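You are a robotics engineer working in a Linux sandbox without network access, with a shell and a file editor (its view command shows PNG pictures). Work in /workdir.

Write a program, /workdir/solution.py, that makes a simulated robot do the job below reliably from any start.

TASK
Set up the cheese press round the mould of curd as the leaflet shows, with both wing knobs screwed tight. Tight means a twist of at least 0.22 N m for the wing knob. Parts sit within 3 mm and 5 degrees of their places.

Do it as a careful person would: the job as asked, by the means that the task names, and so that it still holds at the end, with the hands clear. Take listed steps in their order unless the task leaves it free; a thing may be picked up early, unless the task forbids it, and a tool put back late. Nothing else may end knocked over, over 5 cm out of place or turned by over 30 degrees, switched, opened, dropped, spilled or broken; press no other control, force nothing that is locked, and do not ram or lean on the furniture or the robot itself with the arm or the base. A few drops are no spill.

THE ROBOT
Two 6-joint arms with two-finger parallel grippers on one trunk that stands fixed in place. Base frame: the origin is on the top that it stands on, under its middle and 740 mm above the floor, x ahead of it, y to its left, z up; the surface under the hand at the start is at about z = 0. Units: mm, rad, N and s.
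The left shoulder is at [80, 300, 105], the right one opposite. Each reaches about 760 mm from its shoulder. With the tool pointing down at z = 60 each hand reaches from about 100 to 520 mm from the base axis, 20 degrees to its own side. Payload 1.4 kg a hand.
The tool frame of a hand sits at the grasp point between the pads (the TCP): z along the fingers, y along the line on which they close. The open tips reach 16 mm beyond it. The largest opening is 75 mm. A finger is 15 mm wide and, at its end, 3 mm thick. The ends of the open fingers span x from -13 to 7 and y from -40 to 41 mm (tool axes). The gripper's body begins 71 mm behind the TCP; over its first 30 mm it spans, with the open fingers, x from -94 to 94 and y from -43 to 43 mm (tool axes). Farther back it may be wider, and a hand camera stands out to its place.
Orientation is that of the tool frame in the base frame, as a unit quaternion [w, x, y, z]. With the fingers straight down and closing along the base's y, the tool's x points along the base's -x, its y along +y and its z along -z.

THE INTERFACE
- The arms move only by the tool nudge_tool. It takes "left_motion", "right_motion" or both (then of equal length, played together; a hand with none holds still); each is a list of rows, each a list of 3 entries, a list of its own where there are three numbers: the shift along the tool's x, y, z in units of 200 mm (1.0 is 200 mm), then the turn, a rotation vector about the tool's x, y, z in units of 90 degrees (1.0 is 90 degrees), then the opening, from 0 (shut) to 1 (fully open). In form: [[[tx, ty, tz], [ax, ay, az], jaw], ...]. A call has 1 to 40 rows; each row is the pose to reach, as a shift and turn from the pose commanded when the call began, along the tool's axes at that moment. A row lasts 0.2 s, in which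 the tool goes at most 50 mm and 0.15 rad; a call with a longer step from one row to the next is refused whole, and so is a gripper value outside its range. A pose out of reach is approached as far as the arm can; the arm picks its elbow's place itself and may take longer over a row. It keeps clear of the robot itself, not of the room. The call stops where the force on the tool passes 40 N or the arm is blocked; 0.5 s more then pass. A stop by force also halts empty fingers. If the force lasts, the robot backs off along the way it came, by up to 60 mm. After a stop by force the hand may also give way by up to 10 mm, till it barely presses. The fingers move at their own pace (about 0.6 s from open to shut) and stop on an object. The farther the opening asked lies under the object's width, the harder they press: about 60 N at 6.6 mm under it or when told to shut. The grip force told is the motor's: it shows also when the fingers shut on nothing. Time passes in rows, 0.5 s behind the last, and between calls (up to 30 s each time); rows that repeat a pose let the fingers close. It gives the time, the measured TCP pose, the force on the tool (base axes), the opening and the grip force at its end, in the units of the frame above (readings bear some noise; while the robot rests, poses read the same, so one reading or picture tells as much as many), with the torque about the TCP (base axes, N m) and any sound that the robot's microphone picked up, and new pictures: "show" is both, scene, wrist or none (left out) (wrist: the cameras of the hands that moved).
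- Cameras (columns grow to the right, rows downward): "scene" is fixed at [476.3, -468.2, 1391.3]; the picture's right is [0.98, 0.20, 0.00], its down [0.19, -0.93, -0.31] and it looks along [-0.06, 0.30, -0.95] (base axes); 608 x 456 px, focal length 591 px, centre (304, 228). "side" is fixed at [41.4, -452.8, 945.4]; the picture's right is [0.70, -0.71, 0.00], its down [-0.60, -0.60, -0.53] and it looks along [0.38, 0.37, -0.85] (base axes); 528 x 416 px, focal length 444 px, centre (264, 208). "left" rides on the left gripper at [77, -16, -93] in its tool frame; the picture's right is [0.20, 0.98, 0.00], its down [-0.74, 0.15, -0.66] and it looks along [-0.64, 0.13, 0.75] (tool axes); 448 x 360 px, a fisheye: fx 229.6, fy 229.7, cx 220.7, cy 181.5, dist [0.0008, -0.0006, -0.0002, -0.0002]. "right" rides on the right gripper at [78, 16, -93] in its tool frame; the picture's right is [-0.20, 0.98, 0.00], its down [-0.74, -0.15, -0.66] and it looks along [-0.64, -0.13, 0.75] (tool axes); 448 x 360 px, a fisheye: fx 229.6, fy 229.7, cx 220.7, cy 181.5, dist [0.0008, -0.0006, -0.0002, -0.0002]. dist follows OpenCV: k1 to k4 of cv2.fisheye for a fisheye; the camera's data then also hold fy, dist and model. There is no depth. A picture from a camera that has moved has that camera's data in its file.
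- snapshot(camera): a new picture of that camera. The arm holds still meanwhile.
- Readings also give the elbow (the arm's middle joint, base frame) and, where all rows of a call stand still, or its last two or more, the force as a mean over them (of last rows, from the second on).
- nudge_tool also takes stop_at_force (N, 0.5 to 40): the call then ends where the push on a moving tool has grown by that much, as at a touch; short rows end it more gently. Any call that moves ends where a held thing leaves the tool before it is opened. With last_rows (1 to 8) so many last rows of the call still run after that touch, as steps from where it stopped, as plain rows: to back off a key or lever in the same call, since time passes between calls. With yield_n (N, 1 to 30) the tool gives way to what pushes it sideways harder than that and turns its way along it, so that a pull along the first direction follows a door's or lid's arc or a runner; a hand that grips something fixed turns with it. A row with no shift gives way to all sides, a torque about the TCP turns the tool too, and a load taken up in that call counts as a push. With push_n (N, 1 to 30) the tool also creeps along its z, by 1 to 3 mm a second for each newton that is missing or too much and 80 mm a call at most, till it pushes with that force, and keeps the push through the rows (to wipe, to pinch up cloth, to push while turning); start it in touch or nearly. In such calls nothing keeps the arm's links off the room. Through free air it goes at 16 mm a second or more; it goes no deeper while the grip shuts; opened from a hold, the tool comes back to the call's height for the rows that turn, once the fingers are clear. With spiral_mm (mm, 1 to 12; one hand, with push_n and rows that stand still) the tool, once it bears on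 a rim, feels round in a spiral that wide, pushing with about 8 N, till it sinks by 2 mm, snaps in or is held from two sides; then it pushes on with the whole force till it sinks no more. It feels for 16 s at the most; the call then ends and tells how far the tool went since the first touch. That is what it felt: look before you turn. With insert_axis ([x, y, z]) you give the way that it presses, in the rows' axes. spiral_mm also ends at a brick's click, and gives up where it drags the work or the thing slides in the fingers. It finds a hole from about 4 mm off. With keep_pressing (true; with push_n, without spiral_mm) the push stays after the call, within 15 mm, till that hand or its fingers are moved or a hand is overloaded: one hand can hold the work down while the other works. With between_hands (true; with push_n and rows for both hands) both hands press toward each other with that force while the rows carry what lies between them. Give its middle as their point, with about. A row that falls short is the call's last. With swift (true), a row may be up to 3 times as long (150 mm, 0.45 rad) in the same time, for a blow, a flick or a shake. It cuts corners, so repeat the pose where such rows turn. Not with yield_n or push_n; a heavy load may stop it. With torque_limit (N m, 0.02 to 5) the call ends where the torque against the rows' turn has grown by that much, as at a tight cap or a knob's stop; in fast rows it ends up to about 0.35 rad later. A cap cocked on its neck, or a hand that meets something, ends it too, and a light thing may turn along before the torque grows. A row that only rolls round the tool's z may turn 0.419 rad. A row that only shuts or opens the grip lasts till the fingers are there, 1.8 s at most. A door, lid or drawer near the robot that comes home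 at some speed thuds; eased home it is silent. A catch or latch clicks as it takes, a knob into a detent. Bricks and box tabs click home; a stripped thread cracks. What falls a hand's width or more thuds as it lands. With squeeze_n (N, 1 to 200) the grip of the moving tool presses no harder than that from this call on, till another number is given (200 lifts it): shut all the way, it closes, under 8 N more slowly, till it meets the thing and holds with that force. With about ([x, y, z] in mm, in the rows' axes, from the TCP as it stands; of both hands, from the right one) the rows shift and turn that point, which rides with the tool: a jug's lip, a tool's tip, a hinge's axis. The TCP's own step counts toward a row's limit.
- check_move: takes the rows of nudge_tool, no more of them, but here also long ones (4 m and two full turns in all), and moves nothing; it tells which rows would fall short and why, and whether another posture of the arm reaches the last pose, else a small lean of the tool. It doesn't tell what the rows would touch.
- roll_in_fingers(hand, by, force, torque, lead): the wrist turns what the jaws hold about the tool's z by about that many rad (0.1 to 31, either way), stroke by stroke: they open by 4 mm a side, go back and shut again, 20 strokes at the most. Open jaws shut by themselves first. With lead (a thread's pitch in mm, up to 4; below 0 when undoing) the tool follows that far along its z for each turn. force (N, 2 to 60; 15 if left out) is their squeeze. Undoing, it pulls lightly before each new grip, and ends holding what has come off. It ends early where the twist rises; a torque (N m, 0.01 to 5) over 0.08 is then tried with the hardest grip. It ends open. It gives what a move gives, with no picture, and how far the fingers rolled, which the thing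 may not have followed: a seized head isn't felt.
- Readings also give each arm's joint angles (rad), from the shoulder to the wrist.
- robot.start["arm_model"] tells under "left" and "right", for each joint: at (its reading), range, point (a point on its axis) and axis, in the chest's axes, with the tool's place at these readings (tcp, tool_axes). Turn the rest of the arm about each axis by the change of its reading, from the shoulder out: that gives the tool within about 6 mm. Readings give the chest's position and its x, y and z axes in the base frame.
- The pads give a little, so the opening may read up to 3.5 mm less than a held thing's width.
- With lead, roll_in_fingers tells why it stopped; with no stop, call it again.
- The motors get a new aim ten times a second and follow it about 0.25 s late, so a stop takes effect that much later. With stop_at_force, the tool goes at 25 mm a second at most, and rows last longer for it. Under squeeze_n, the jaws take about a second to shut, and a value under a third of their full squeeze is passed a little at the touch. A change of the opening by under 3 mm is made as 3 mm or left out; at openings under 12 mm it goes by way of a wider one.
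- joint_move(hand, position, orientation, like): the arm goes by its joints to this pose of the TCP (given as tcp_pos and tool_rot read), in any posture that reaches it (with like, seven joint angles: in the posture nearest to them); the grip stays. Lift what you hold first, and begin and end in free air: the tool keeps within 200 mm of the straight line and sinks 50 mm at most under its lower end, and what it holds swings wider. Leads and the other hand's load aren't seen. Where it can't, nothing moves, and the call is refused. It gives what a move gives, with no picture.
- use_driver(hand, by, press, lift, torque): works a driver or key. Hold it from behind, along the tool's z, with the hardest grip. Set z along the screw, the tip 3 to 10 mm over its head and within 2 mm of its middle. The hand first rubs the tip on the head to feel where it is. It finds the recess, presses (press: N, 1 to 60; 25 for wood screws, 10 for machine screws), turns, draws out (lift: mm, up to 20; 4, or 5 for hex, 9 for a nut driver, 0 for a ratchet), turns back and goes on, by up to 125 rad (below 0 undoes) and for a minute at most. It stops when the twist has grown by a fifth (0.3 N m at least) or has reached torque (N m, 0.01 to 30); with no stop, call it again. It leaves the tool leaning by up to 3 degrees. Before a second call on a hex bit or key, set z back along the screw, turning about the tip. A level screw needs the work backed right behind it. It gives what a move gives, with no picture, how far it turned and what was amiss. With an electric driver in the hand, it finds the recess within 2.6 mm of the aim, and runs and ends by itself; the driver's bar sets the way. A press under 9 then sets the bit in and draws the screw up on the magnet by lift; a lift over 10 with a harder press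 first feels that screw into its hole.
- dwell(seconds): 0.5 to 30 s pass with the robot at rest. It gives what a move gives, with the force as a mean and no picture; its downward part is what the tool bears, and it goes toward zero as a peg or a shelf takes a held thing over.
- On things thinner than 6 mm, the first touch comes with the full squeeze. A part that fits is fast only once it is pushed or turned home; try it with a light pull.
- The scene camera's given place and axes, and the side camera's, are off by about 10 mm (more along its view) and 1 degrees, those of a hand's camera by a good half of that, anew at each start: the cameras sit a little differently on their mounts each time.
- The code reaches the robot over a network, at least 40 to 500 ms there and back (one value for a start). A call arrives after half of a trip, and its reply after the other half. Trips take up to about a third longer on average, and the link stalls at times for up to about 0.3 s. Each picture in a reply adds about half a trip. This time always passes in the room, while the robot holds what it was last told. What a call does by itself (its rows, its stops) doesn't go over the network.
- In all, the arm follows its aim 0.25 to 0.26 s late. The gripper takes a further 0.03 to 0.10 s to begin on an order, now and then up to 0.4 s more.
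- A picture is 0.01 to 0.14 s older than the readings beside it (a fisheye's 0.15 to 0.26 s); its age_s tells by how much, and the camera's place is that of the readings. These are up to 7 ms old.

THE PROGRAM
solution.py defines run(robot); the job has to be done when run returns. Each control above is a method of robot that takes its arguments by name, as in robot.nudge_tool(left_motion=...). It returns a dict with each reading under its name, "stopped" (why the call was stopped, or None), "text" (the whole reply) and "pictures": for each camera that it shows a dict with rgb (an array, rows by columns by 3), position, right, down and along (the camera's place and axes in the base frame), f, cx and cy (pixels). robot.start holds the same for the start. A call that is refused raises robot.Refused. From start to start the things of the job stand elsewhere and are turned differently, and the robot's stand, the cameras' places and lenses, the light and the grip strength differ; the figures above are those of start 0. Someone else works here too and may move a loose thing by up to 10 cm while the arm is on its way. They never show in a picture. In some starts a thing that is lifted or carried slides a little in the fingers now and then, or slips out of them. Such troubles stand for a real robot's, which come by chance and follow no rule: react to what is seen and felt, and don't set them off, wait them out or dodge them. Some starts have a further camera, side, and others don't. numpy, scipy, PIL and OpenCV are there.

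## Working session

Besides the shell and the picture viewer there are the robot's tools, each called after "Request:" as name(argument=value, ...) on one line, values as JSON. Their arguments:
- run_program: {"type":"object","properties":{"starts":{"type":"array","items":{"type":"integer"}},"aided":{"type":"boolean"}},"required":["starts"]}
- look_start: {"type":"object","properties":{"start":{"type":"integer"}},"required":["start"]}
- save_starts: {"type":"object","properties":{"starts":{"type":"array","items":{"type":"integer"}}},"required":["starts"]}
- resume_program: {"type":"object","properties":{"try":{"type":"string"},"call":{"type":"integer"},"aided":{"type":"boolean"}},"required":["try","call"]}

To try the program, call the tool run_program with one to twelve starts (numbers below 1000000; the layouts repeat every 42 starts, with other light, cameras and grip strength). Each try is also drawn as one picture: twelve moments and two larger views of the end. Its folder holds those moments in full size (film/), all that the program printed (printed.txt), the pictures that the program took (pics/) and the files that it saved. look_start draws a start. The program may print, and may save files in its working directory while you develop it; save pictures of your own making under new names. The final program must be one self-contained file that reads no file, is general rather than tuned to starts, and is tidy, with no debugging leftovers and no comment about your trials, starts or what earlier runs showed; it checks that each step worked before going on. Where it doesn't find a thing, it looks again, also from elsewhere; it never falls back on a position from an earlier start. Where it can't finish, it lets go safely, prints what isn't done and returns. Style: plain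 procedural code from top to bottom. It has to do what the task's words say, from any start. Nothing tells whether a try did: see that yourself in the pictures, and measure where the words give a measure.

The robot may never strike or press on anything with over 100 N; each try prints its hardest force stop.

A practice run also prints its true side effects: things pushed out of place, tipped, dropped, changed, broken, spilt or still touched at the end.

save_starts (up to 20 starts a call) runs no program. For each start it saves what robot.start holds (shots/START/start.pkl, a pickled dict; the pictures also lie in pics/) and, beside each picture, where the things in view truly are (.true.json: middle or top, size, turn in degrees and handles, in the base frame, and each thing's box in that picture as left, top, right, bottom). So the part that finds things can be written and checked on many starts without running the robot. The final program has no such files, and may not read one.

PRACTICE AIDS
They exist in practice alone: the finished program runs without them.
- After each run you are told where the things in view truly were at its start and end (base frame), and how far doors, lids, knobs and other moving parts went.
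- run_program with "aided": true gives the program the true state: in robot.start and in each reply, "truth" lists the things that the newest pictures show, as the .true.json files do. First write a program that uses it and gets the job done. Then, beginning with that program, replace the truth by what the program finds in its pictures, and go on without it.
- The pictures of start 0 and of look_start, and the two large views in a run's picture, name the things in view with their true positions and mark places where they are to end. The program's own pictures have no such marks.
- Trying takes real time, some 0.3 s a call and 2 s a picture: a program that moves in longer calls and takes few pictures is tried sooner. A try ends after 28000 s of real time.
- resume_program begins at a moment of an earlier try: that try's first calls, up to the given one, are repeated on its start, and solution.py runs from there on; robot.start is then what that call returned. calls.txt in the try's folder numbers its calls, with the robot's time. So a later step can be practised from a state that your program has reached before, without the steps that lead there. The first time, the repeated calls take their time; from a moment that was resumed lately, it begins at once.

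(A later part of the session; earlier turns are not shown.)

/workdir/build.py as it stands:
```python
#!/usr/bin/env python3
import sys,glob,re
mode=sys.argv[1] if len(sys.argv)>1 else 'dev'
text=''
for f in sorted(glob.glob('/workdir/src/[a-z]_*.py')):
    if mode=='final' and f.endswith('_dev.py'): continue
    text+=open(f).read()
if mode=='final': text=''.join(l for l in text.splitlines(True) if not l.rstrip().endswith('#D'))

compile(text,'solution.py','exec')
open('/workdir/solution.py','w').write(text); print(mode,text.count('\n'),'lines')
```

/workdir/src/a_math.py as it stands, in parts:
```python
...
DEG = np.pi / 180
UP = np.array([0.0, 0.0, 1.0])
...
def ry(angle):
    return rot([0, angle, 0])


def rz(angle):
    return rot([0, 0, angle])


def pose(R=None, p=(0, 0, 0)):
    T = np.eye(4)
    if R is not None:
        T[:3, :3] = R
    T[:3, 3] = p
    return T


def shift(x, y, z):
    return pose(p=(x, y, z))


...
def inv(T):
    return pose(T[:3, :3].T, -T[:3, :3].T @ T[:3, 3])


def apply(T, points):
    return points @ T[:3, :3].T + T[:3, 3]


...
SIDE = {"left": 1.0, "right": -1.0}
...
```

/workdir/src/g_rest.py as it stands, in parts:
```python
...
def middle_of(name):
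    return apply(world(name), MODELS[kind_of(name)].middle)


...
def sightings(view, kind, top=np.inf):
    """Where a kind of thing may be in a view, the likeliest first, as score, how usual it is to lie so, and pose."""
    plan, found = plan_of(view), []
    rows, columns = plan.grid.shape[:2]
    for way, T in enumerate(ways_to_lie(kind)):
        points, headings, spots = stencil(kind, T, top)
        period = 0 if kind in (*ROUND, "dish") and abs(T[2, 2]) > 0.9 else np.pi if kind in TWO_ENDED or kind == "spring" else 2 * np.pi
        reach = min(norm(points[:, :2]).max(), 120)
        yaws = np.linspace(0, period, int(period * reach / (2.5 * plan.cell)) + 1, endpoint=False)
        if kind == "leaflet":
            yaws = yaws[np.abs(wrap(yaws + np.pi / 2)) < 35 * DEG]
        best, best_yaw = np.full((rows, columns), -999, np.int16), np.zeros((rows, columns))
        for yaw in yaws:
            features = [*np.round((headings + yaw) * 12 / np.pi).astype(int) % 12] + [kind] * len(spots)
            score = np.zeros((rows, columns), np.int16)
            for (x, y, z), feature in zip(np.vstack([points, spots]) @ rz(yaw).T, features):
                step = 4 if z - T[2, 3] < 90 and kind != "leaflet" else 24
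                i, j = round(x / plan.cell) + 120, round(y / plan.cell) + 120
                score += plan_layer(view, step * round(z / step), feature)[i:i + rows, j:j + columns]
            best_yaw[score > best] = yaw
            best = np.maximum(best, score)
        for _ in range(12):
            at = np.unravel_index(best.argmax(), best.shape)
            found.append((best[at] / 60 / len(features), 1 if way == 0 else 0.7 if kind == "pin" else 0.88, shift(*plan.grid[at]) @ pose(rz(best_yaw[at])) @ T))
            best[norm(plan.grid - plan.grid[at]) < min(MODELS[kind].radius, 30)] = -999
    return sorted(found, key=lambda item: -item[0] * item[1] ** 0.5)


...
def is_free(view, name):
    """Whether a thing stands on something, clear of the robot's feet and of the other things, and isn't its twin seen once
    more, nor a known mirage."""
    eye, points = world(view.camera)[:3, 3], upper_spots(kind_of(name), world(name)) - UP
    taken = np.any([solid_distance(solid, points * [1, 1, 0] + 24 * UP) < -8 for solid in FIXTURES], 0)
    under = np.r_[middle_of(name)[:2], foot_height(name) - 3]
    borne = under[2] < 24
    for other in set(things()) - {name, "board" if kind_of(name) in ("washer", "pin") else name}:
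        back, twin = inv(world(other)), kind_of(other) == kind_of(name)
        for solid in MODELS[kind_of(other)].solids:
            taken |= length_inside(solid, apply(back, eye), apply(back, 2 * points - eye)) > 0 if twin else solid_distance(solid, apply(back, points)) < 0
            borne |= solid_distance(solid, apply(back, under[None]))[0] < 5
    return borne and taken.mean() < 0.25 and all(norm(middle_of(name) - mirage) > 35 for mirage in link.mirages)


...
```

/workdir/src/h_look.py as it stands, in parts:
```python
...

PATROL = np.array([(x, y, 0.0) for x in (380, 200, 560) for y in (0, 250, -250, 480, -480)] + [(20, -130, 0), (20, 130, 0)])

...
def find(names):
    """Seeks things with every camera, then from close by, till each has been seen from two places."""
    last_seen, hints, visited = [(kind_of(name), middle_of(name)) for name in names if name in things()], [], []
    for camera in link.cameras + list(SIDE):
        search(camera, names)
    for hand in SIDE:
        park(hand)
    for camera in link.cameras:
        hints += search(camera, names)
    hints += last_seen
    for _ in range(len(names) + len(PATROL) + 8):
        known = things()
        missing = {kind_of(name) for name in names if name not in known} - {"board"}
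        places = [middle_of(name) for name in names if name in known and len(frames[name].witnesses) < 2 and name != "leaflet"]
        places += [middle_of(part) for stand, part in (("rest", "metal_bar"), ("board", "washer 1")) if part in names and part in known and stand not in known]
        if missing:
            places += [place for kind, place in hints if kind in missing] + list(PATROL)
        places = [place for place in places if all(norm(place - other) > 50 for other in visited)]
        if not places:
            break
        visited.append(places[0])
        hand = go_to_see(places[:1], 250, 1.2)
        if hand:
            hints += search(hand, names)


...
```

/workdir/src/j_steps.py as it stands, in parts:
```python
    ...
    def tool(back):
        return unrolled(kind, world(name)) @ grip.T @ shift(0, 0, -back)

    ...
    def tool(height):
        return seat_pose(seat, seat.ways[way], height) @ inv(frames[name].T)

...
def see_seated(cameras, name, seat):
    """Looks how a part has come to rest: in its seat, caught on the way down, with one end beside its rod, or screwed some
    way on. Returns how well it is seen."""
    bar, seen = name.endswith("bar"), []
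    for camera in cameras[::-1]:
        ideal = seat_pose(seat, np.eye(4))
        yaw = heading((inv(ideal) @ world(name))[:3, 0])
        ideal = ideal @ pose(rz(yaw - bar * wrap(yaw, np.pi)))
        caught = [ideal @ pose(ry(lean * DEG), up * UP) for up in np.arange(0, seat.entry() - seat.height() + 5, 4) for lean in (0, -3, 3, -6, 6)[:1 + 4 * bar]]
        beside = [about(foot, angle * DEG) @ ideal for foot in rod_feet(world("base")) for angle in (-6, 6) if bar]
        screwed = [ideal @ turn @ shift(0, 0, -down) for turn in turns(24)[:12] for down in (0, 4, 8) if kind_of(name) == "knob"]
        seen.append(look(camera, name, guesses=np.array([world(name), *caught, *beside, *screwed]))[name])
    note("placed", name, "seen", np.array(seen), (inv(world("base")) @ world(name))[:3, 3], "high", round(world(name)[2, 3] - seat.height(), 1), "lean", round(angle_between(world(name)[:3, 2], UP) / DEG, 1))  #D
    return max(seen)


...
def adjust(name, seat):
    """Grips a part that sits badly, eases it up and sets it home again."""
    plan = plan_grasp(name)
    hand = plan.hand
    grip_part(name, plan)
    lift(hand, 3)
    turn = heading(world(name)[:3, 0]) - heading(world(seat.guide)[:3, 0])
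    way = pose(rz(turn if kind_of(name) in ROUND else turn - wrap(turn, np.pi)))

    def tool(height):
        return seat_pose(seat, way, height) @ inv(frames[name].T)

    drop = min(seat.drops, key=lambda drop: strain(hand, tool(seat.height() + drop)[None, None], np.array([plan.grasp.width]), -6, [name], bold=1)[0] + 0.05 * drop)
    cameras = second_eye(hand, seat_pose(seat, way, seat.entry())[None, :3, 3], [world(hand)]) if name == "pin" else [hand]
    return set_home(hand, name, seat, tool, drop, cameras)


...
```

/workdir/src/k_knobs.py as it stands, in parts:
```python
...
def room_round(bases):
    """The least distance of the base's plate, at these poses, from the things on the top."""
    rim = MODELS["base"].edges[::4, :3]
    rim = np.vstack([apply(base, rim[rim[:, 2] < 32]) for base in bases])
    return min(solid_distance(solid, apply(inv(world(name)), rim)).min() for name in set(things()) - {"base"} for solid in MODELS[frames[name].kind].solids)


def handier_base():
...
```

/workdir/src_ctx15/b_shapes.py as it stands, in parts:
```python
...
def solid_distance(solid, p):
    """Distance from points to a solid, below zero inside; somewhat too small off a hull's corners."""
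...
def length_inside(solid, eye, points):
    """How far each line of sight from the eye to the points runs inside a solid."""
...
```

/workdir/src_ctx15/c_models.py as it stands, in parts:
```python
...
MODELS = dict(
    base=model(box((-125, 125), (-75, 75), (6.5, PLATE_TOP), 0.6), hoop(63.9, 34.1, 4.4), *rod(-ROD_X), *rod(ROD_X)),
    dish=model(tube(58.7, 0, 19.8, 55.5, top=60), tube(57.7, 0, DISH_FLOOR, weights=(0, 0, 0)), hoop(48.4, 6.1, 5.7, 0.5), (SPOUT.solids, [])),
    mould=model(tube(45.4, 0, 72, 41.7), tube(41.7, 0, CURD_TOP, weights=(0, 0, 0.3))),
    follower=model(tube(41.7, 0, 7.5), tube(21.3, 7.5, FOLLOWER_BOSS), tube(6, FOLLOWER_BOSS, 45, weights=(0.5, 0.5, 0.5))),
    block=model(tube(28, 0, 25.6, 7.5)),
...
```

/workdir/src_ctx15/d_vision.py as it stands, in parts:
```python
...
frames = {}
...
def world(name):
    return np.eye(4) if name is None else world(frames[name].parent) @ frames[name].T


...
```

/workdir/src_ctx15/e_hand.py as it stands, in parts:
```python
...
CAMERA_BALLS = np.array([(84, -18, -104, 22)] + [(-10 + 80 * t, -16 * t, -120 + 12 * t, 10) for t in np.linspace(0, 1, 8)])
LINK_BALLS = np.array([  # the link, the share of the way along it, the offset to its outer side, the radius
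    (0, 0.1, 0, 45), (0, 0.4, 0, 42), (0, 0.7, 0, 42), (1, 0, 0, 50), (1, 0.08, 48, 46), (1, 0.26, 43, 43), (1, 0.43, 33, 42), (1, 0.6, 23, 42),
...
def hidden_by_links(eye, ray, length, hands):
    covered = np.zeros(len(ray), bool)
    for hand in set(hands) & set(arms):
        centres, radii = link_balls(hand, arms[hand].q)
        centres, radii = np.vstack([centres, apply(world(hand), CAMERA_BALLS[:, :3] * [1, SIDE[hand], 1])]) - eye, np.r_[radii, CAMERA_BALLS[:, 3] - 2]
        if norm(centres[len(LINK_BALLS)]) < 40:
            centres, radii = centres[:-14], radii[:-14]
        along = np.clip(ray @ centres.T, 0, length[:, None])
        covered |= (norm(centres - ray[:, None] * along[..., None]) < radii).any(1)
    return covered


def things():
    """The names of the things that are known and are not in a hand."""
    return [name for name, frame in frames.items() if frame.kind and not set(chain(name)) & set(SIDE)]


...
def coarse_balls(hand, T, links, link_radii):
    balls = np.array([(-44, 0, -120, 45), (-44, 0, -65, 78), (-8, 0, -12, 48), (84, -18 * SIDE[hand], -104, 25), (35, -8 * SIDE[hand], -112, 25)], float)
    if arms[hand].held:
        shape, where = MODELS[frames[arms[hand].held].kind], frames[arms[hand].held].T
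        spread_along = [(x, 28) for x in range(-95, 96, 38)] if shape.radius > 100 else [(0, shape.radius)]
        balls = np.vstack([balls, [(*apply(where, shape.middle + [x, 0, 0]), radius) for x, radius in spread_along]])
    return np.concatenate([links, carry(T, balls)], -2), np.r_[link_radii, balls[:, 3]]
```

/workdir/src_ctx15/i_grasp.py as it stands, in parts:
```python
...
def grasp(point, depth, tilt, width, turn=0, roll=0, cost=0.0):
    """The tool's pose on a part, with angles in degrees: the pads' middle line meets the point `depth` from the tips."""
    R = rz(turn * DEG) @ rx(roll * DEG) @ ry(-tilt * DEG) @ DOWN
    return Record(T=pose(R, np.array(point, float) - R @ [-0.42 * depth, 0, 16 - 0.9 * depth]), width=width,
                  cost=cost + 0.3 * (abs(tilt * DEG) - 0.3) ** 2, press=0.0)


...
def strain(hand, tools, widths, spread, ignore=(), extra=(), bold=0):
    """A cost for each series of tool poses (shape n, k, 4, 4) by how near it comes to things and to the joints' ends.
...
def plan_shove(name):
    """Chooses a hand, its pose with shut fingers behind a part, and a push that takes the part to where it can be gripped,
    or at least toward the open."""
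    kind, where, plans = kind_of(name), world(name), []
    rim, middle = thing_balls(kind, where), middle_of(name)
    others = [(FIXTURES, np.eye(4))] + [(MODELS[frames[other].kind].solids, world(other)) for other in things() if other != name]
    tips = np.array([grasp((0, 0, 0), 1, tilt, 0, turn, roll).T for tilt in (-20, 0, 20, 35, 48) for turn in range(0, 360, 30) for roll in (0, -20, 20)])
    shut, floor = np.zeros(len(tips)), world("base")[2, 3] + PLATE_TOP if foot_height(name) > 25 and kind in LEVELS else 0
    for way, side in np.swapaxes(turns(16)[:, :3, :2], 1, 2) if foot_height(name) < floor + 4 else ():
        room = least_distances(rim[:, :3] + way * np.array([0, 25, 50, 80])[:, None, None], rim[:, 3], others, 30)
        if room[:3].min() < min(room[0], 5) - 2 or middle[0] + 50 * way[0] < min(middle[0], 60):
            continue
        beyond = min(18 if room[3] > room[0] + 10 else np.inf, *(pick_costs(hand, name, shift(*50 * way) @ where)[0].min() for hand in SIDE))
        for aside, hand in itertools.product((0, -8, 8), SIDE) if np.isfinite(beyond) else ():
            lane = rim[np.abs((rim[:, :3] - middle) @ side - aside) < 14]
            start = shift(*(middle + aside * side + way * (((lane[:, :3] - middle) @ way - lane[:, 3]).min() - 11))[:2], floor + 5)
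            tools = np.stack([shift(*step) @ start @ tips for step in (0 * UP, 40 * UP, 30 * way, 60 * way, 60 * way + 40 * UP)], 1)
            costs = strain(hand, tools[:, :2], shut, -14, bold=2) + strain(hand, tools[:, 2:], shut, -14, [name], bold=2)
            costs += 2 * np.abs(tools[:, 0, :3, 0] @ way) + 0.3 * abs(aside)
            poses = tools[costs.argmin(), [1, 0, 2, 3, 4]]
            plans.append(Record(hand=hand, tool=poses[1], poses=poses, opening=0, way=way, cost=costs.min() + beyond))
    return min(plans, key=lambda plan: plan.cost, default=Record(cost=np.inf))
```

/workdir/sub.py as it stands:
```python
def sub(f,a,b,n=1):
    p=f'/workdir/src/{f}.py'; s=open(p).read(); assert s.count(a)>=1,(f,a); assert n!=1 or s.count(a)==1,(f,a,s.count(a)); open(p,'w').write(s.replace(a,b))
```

```bash
cd /workdir && cat > e.py <<'E'
from sub import sub
sub('e_hand','''        centres, radii = np.vstack([centres, apply(world(hand), CAMERA_BALLS[:, :3] * [1, SIDE[hand], 1])]) - eye, np.r_[radii, CAMERA_BALLS[:, 3] - 2]
''','''        centres = np.vstack([centres, apply(world(hand), CAMERA_BALLS[:, :3] * [1, SIDE[hand], 1])]) - eye
        radii = np.r_[radii, CAMERA_BALLS[:, 3] - 2]
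''')
sub('e_hand','''    balls = np.array([(-44, 0, -120, 45), (-44, 0, -65, 78), (-8, 0, -12, 48), (84, -18 * SIDE[hand], -104, 25), (35, -8 * SIDE[hand], -112, 25)], float)
''','''    balls = COARSE_BALLS * [1, SIDE[hand], 1, 1]
''')
sub('e_hand','''LINK_BALLS = np.array([''','''COARSE_BALLS = np.array([(-44, 0, -120, 45), (-44, 0, -65, 78), (-8, 0, -12, 48), (84, -18, -104, 25), (35, -8, -112, 25)], float)
LINK_BALLS = np.array([''')
sub('g_rest','''        for _ in range(12):
            at = np.unravel_index(best.argmax(), best.shape)
            found.append((best[at] / 60 / len(features), 1 if way == 0 else 0.7 if kind == "pin" else 0.88, shift(*plan.grid[at]) @ pose(rz(best_yaw[at])) @ T))
''','''        usual = 1 if way == 0 else 0.7 if kind == "pin" else 0.88
        for _ in range(12):
            at = np.unravel_index(best.argmax(), best.shape)
            found.append((best[at] / 60 / len(features), usual, shift(*plan.grid[at]) @ pose(rz(best_yaw[at])) @ T))
''')
sub('g_rest','''            taken |= length_inside(solid, apply(back, eye), apply(back, 2 * points - eye)) > 0 if twin else solid_distance(solid, apply(back, points)) < 0
''','''            if twin:
                taken |= length_inside(solid, apply(back, eye), apply(back, 2 * points - eye)) > 0
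            else:
                taken |= solid_distance(solid, apply(back, points)) < 0
''')
sub('h_look','''        places += [middle_of(part) for stand, part in (("rest", "metal_bar"), ("board", "washer 1")) if part in names and part in known and stand not in known]
''','''        places += [middle_of(part) for stand, part in STANDS.items() if part in names and part in known and stand not in known]
''')
sub('h_look','''PATROL = np.array(''','''STANDS = dict(rest="metal_bar", board="washer 1")
PATROL = np.array(''')
sub('i_grasp','''    tips = np.array([grasp((0, 0, 0), 1, tilt, 0, turn, roll).T for tilt in (-20, 0, 20, 35, 48) for turn in range(0, 360, 30) for roll in (0, -20, 20)])
''','''    tips = np.array([grasp((0, 0, 0), 1, tilt, 0, turn, roll).T
                     for tilt in (-20, 0, 20, 35, 48) for turn in range(0, 360, 30) for roll in (0, -20, 20)])
''')
sub('j_steps','''        caught = [ideal @ pose(ry(lean * DEG), up * UP) for up in np.arange(0, seat.entry() - seat.height() + 5, 4) for lean in (0, -3, 3, -6, 6)[:1 + 4 * bar]]
''','''        caught = [ideal @ pose(ry(lean * DEG), up * UP)
                  for up in np.arange(0, seat.entry() - seat.height() + 5, 4) for lean in (0, -3, 3, -6, 6)[:1 + 4 * bar]]
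''')
sub('j_steps','''    drop = min(seat.drops, key=lambda drop: strain(hand, tool(seat.height() + drop)[None, None], np.array([plan.grasp.width]), -6, [name], bold=1)[0] + 0.05 * drop)
''','''    tools = np.array([[tool(seat.height() + drop)] for drop in seat.drops])
    costs = strain(hand, tools, np.full(len(tools), plan.grasp.width), -6, [name], bold=1) + 0.05 * np.array(seat.drops)
    drop = seat.drops[costs.argmin()]
''')
sub('k_knobs','''    return min(solid_distance(solid, apply(inv(world(name)), rim)).min() for name in set(things()) - {"base"} for solid in MODELS[frames[name].kind].solids)
''','''    return min(solid_distance(solid, apply(inv(world(name)), rim)).min()
               for name in set(things()) - {"base"} for solid in MODELS[frames[name].kind].solids)
''')
E
./py e.py && ./build.py final && ./py chk.py && ./build.py dev && echo '/workdir/runs/059_start21[56]' > resume.txt && echo 1 > steps.txt && touch half.txt
```

```text
final 2976 lines
unused ['run']
twice ['os']
undefined []
feel_in unused locals {'name'}
store only []
long []
[]
dev 3158 lines
```

Request:
resume_program(try="059_start216", call=113, aided=true)

```text
start 216: the program ran to its end; ended at 342 s after 71 calls; force stops 0; side effects: none; picture: runs/060_start216/film.png
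truly, at the start (base frame, mm): cheese press base middle [511.0, 157.0, 112.0], turned -176.0 degrees; whey dish middle [181.0, 481.0, 11.0], turned -41.0 degrees; curd mould middle [256.0, -65.0, 36.0], turned -5.0 degrees; follower disc middle [31.0, -147.0, 23.0], turned 6.0 degrees; pusher block middle [376.0, -275.0, 13.0], turned 70.0 degrees; wooden pressing bar middle [153.0, -55.0, 10.0], turned 84.0 degrees; gauge pin middle [484.0, 303.0, 53.0], turned -78.0 degrees; press spring middle [384.0, 519.0, 19.0], turned 84.0 degrees; press spring middle [206.0, 359.0, 19.0], turned -101.0 degrees; metal cross bar middle [254.0, 153.0, 19.0], turned -82.0 degrees; nylon washer middle [397.0, 437.0, 23.0], turned -78.0 degrees; nylon washer middle [408.0, 388.0, 23.0], turned -78.0 degrees; wing knob middle [396.0, -167.0, 10.0], turned -3.0 degrees; wing knob middle [264.0, -208.0, 10.0], turned -13.0 degrees; peg board middle [441.0, 370.0, 18.0], turned -78.0 degrees; leaflet middle [575.0, -197.0, 133.0], turned -99.0 degrees
truly, at the end (base frame, mm): cheese press base middle [482.0, 135.0, 112.0], turned -156.0 degrees; whey dish middle [484.0, 128.0, 41.0], turned 24.0 degrees; curd mould middle [481.0, 136.0, 70.0], turned 35.0 degrees; follower disc middle [480.0, 136.0, 102.0], turned 148.0 degrees; pusher block middle [376.0, -275.0, 13.0], turned 70.0 degrees; wooden pressing bar middle [153.0, -55.0, 10.0], turned 84.0 degrees; gauge pin middle [484.0, 303.0, 53.0], turned -78.0 degrees; press spring middle [384.0, 519.0, 19.0], turned 84.0 degrees; press spring middle [206.0, 359.0, 19.0], turned -101.0 degrees; metal cross bar middle [254.0, 153.0, 19.0], turned -82.0 degrees; nylon washer middle [397.0, 437.0, 23.0], turned -78.0 degrees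; nylon washer middle [408.0, 388.0, 23.0], turned -78.0 degrees; wing knob middle [396.0, -167.0, 10.0], turned -3.0 degrees; wing knob middle [264.0, -208.0, 10.0], turned -13.0 degrees; peg board middle [441.0, 370.0, 18.0], turned -78.0 degrees
resumed /workdir/runs/059_start216/ck/113.pkl 0.00797078915261617
fit follower: the follower isn't where it was
The press is set up.
```

```bash
cd /workdir; ls runs | tail -2
```

```text
059_start250
060_start216
```

Request:
resume_program(try="059_start215", call=639, aided=true)

```text
start 215: the program ran to its end; ended at 1526 s after 169 calls; force stops 0; side effects: none; picture: runs/061_start215/film.png
truly, at the start (base frame, mm): cheese press base middle [394.0, 92.0, 112.0], turned -87.0 degrees; whey dish middle [225.0, 300.0, 11.0], turned -94.0 degrees; curd mould middle [291.0, -304.0, 36.0], turned -18.0 degrees; follower disc middle [306.0, -148.0, 23.0], turned -172.0 degrees; pusher block middle [426.0, -206.0, 13.0], turned -47.0 degrees; wooden pressing bar middle [139.0, 2.0, 16.0], turned 90.0 degrees; gauge pin middle [486.0, 291.0, 53.0], turned -87.0 degrees; press spring middle [326.0, 485.0, 19.0], turned 36.0 degrees; press spring middle [200.0, 437.0, 19.0], turned -175.0 degrees; metal cross bar middle [245.0, 69.0, 19.0], turned -92.0 degrees; nylon washer middle [424.0, 438.0, 23.0], turned -87.0 degrees; nylon washer middle [426.0, 388.0, 23.0], turned -87.0 degrees; wing knob middle [133.0, -150.0, 10.0], turned 17.0 degrees; wing knob middle [40.0, -149.0, 10.0], turned 95.0 degrees; peg board middle [455.0, 364.0, 18.0], turned -87.0 degrees; leaflet middle [606.0, -221.0, 133.0], turned -90.0 degrees
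truly, at the end (base frame, mm): cheese press base middle [394.0, 93.0, 112.0], turned -86.0 degrees; whey dish middle [386.0, 92.0, 41.0], turned -84.0 degrees; curd mould middle [394.0, 94.0, 70.0], turned 92.0 degrees; follower disc middle [394.0, 93.0, 101.0], turned -135.0 degrees; pusher block middle [394.0, 93.0, 128.0], turned 4.0 degrees; wooden pressing bar middle [394.0, 93.0, 150.0], turned -86.0 degrees; gauge pin middle [486.0, 291.0, 53.0], turned -87.0 degrees; press spring middle [388.0, 188.0, 179.0], turned -49.0 degrees; press spring middle [401.0, -1.0, 179.0], turned 31.0 degrees; metal cross bar middle [394.0, 94.0, 203.0], turned -86.0 degrees; nylon washer middle [387.0, 188.0, 210.0], turned -93.0 degrees; nylon washer middle [401.0, -1.0, 210.0], turned -173.0 degrees; wing knob middle [388.0, 188.0, 225.0], turned 15.0 degrees; wing knob middle [401.0, -2.0, 232.0], turned 86.0 degrees; peg board middle [455.0, 364.0, 18.0], turned -87.0 degrees
resumed /workdir/runs/059_start215/ck/639.pkl 0.006513341253494245
fit knob 2: the knob 2 isn't where it was
fit knob 2: the knob 2 has moved
The press is set up.
```

```bash
cd /workdir; grep -v "look\|would reach" runs/061_start215/log.txt | tr -s ' ' | cut -c1-150 | head -70
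```

```text
[670 1168s] shove knob 2 right 25.2 8273.1 [0.71 0.71 0. ] [[ 0.46 -0.11 -0.88]
 [ 15.14 -155.55 18.47]]
[674 1240s] lined up anew 0 0 of 1
[675 1240s] SETBACK the knob 2 isn't where it was 
[681 1245s] forgot knob 2 0.06 0.0 1.0
[681 1245s] search scene unsure ['knob 2'] missing [] []
[682 1245s] search side unsure ['knob 2'] missing [] []
[683 1245s] search left unsure ['knob 2'] missing [] []
[684 1245s] search right unsure [] missing [] []
[687 1261s] search scene unsure [] missing [] []
[688 1261s] search side unsure [] missing [] []
[690 1261s] shove knob 2 right 25.5 inf [0.92 0.38 0. ] [[ -0.17 0.3 -0.94]
 [ 8.92 -84.79 19.19]]
[702 1299s] search scene unsure ['knob 2'] missing [] []
[703 1299s] search side unsure ['knob 2'] missing [] []
[704 1299s] search left unsure ['knob 2'] missing [] []
[705 1299s] search right unsure ['knob 2'] missing [] []
[706 1299s] search scene unsure ['knob 2'] missing [] []
[707 1299s] search side unsure ['knob 2'] missing [] []
[709 1308s] search right unsure [] missing [] []
[710 1308s] plan knob 2 right cost 13.32 tilt 90 [-17.28 5.71 11.6 ] [[ 1. -0. 0. ]
 [ 283.4 -150. 9.17]]
[712 1324s] SETBACK the knob 2 has moved 
[715 1324s] search scene unsure ['knob 2'] missing [] []
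[716 1324s] search side unsure ['knob 2'] missing [] []
[717 1324s] search left unsure ['knob 2'] missing [] []
[718 1324s] search right unsure ['knob 2'] missing [] []
[721 1338s] search scene unsure ['knob 2'] missing [] []
[722 1338s] search side unsure ['knob 2'] missing [] []
[724 1344s] search right unsure [] missing [] []
[728 1372s] shove knob 2 left 8.8 6.6 [0.38 0.92 0. ] [[ -0.34 0. -0.94]
 [ 60.28 -63.09 19.19]]
[740 1402s] search scene unsure ['knob 2'] missing [] []
[741 1402s] search side unsure ['knob 2'] missing [] []
[742 1402s] search left unsure ['knob 2'] missing [] []
[743 1402s] search right unsure ['knob 2'] missing [] []
[744 1402s] search scene unsure ['knob 2'] missing [] []
[745 1402s] search side unsure ['knob 2'] missing [] []
[747 1413s] search left unsure ['knob 2'] missing [] []
[748 1413s] plan knob 2 left cost 8.22 tilt 90 [ 8.31 -10.89 11.6 ] [[ -0.71 0.71 0. ]
 [ 228.2 -108.2 9.17]]
[758 1431s] closed knob 2 22.7 [ 4.54 -2.97 -1.42]
[767 1443s] plan knob 2 right cost 2.18 tilt 72 [ -0. -11.95 18.9 ] None
[779 1472s] closed knob 2 47.7 [-0.01 0.75 0.89]
[781 1473s] place knob 2 cost 0.41 drop 0.0
[790 1490s] lined up 2 4.0 [[-1.3, -0.4, 3.9]]
[790 1490s] belief - truth [-1. -4. -7.]
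[793 1492s] lined up 2 1.6 [[-0.3, 0.1, 6.9]]
[793 1492s] belief - truth [0. 1. 3.]
[797 1497s] sunk [[0.4, 0.5, -1.3]] [-1.8, -1.4, 3.6]
[798 1502s] sunk [[0.3, 0.4, -1.5]] [0.9, 0.9, -0.9]
[802 1512s] rose 1.6 [2.6, -0.7, -7.6]
[806 1515s] placed knob 2 [-95.59 0.06 221.81]
[806 1515s] ===== turn knob 2 checkpoint 806 cpu 178 wall 1948 MB 325
[806 1515s] truth base [394.0, 93.0, 112.0] [0.0, 224.0] -86.0 0
[806 1515s] truth knob [388.0, 188.0, 225.0] [213.0, 237.0] 15.0 0
[806 1515s] truth knob [401.0, -2.0, 232.0] [220.0, 244.0] 86.0 0
[806 1515s] mine [406.05 5.84 220.5 ] -91.0 base [399.77 101.23 -1.3 ] 93.8
[806 1515s] ===== [] checkpoint 806 cpu 178 wall 1948 MB 325
```

```bash
cd /workdir && rm -f half.txt steps.txt resume.txt; ./build.py final && ./py chk.py && wc -l solution.py && cp solution.py final_ctx16a.py && grep -n "open(\|truth\|#D" solution.py | head
```

```text
final 2976 lines
unused ['run']
twice ['os']
undefined []
feel_in unused locals {'name'}
store only []
long []
[]
2976 solution.py
```

```bash
cd /workdir && head -40 solution.py && grep -n "\bos\b" solution.py; grep -n "def feel_in" -A14 solution.py
```

```text
"""Sets up the cheese press: dish, mould, follower, block, wooden bar, springs, metal bar, washers, knobs and pin.

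Every part has a small solid model. One Kalman filter holds the poses of the parts, the cameras and both hands, and is
corrected by fitting the models' edges to the pictures. The same models serve to choose grasps and collision-free paths.
Lengths are in mm and angles in rad.
"""
import itertools
import os
import re
from types import SimpleNamespace as Record

os.environ["OMP_NUM_THREADS"] = os.environ["OPENBLAS_NUM_THREADS"] = "1"  # small matrices are faster on one thread

import cv2
import numpy as np
from scipy.ndimage import maximum_filter1d, minimum_filter1d
from scipy.spatial import ConvexHull
from scipy.spatial.transform import Rotation
from scipy.special import expit

cv2.setNumThreads(1)
DEG = np.pi / 180
UP = np.array([0.0, 0.0, 1.0])


# ---------------------------------------------------------------- poses

def rot(vector):
    return cv2.Rodrigues(np.asarray(vector, float))[0]


def rotvec(R):
    return Rotation.from_matrix(R).as_rotvec()


def rx(angle):
    return rot([angle, 0, 0])


def ry(angle):
8:import os
12:os.environ["OMP_NUM_THREADS"] = os.environ["OPENBLAS_NUM_THREADS"] = "1"  # small matrices are faster on one thread
2240:def feel_in(hand, name, tool, holes, seat, radii=(2.0, 3.5, 5.0, 6.5, 8.0)):
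2241-    """Lowers the part on to the mouth of its seat and, if it stays there, rubs it round till it sinks in."""
2242-    arm, entry = arms[hand], seat.entry()
2243-    depth = np.clip(entry - seat.height(), 6, 8)
2244-
2245-    def sunk():
2246-        return (apply(tool(entry), holes) - apply(world(hand), holes))[:, 2]
2247-
2248-    glide(hand, tool(entry + 2), 3)
2249-    settle(hand, tool(entry + 2), 0.6, holes, tries=2)
2250-    glide(hand, tool(entry - depth), 2.5, learn=False)
2251-    depths = first = sunk()
2252-    for radius in (*radii, None):
2253-        if depths.min() > 0.55 * depth or (depths - first).min() > 4.5:
2254-            return True
```

```bash
cd /workdir && grep -n "feel_in" src/*.py && grep -n "def feel_in" -A32 src/j_steps.py src/i_grasp.py src/k_knobs.py | head -50
```

```text
src/j_steps.py:222:def feel_in(hand, name, tool, holes, seat, radii=(2.0, 3.5, 5.0, 6.5, 8.0)):
src/k_knobs.py:102:        feel_in(hand, name, tool, holes, seat, radii)
src/y_run.py:108:        seen = set_home(hand, name, seat, *lower_into(hand, name, seat, feel_in))
src/j_steps.py:222:def feel_in(hand, name, tool, holes, seat, radii=(2.0, 3.5, 5.0, 6.5, 8.0)):
src/j_steps.py-223-    """Lowers the part on to the mouth of its seat and, if it stays there, rubs it round till it sinks in."""
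src/j_steps.py-224-    arm, entry = arms[hand], seat.entry()
src/j_steps.py-225-    depth = np.clip(entry - seat.height(), 6, 8)
src/j_steps.py-226-
src/j_steps.py-227-    def sunk():
src/j_steps.py-228-        note("sunk", (apply(world(hand), holes) - apply(tool(entry), holes)).round(1).tolist(), link.reply[hand + "_contact_force"])  #D
src/j_steps.py-229-        return (apply(tool(entry), holes) - apply(world(hand), holes))[:, 2]
src/j_steps.py-230-
src/j_steps.py-231-    glide(hand, tool(entry + 2), 3)
src/j_steps.py-232-    settle(hand, tool(entry + 2), 0.6, holes, tries=2)
src/j_steps.py-233-    glide(hand, tool(entry - depth), 2.5, learn=False)
src/j_steps.py-234-    depths = first = sunk()
src/j_steps.py-235-    for radius in (*radii, None):
src/j_steps.py-236-        if depths.min() > 0.55 * depth or (depths - first).min() > 4.5:
src/j_steps.py-237-            return True
src/j_steps.py-238-        sway, press = circling(radius or 0), give(hand, arm.q, -1.5 * UP, holes[depths.argmin()])
src/j_steps.py-239-        if np.ptp(depths) > 4.5:
src/j_steps.py-240-            pivot = apply(world(hand), holes[depths.argmax()])
src/j_steps.py-241-            level = shift(*(pivot - apply(tool(entry - 3), holes[depths.argmax()]))[:2], 0) @ tool(entry - 3)
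src/j_steps.py-242-            path = [about(pivot, 0.6 * off.imag / ROD_X) @ level for off in sway]
src/j_steps.py-243-        else:
src/j_steps.py-244-            path = [shift(off.real, off.imag, 0) @ tool(entry - 3) for off in sway]
src/j_steps.py-245-        if radius:
src/j_steps.py-246-            drive(hand, joints_for(hand, np.array(path)), press, learn=False)
src/j_steps.py-247-            depths = sunk()
src/j_steps.py-248-    return False
src/j_steps.py-249-
src/j_steps.py-250-
src/j_steps.py-251-def slide_down(hand, name, tool, goal):
src/j_steps.py-252-    """Lowers a part along its guide, giving way sideways. Where it sticks, it is eased up and rocked on down."""
src/j_steps.py-253-    stuck = 0
src/j_steps.py-254-    while world(name)[2, 3] > goal + 4:
```

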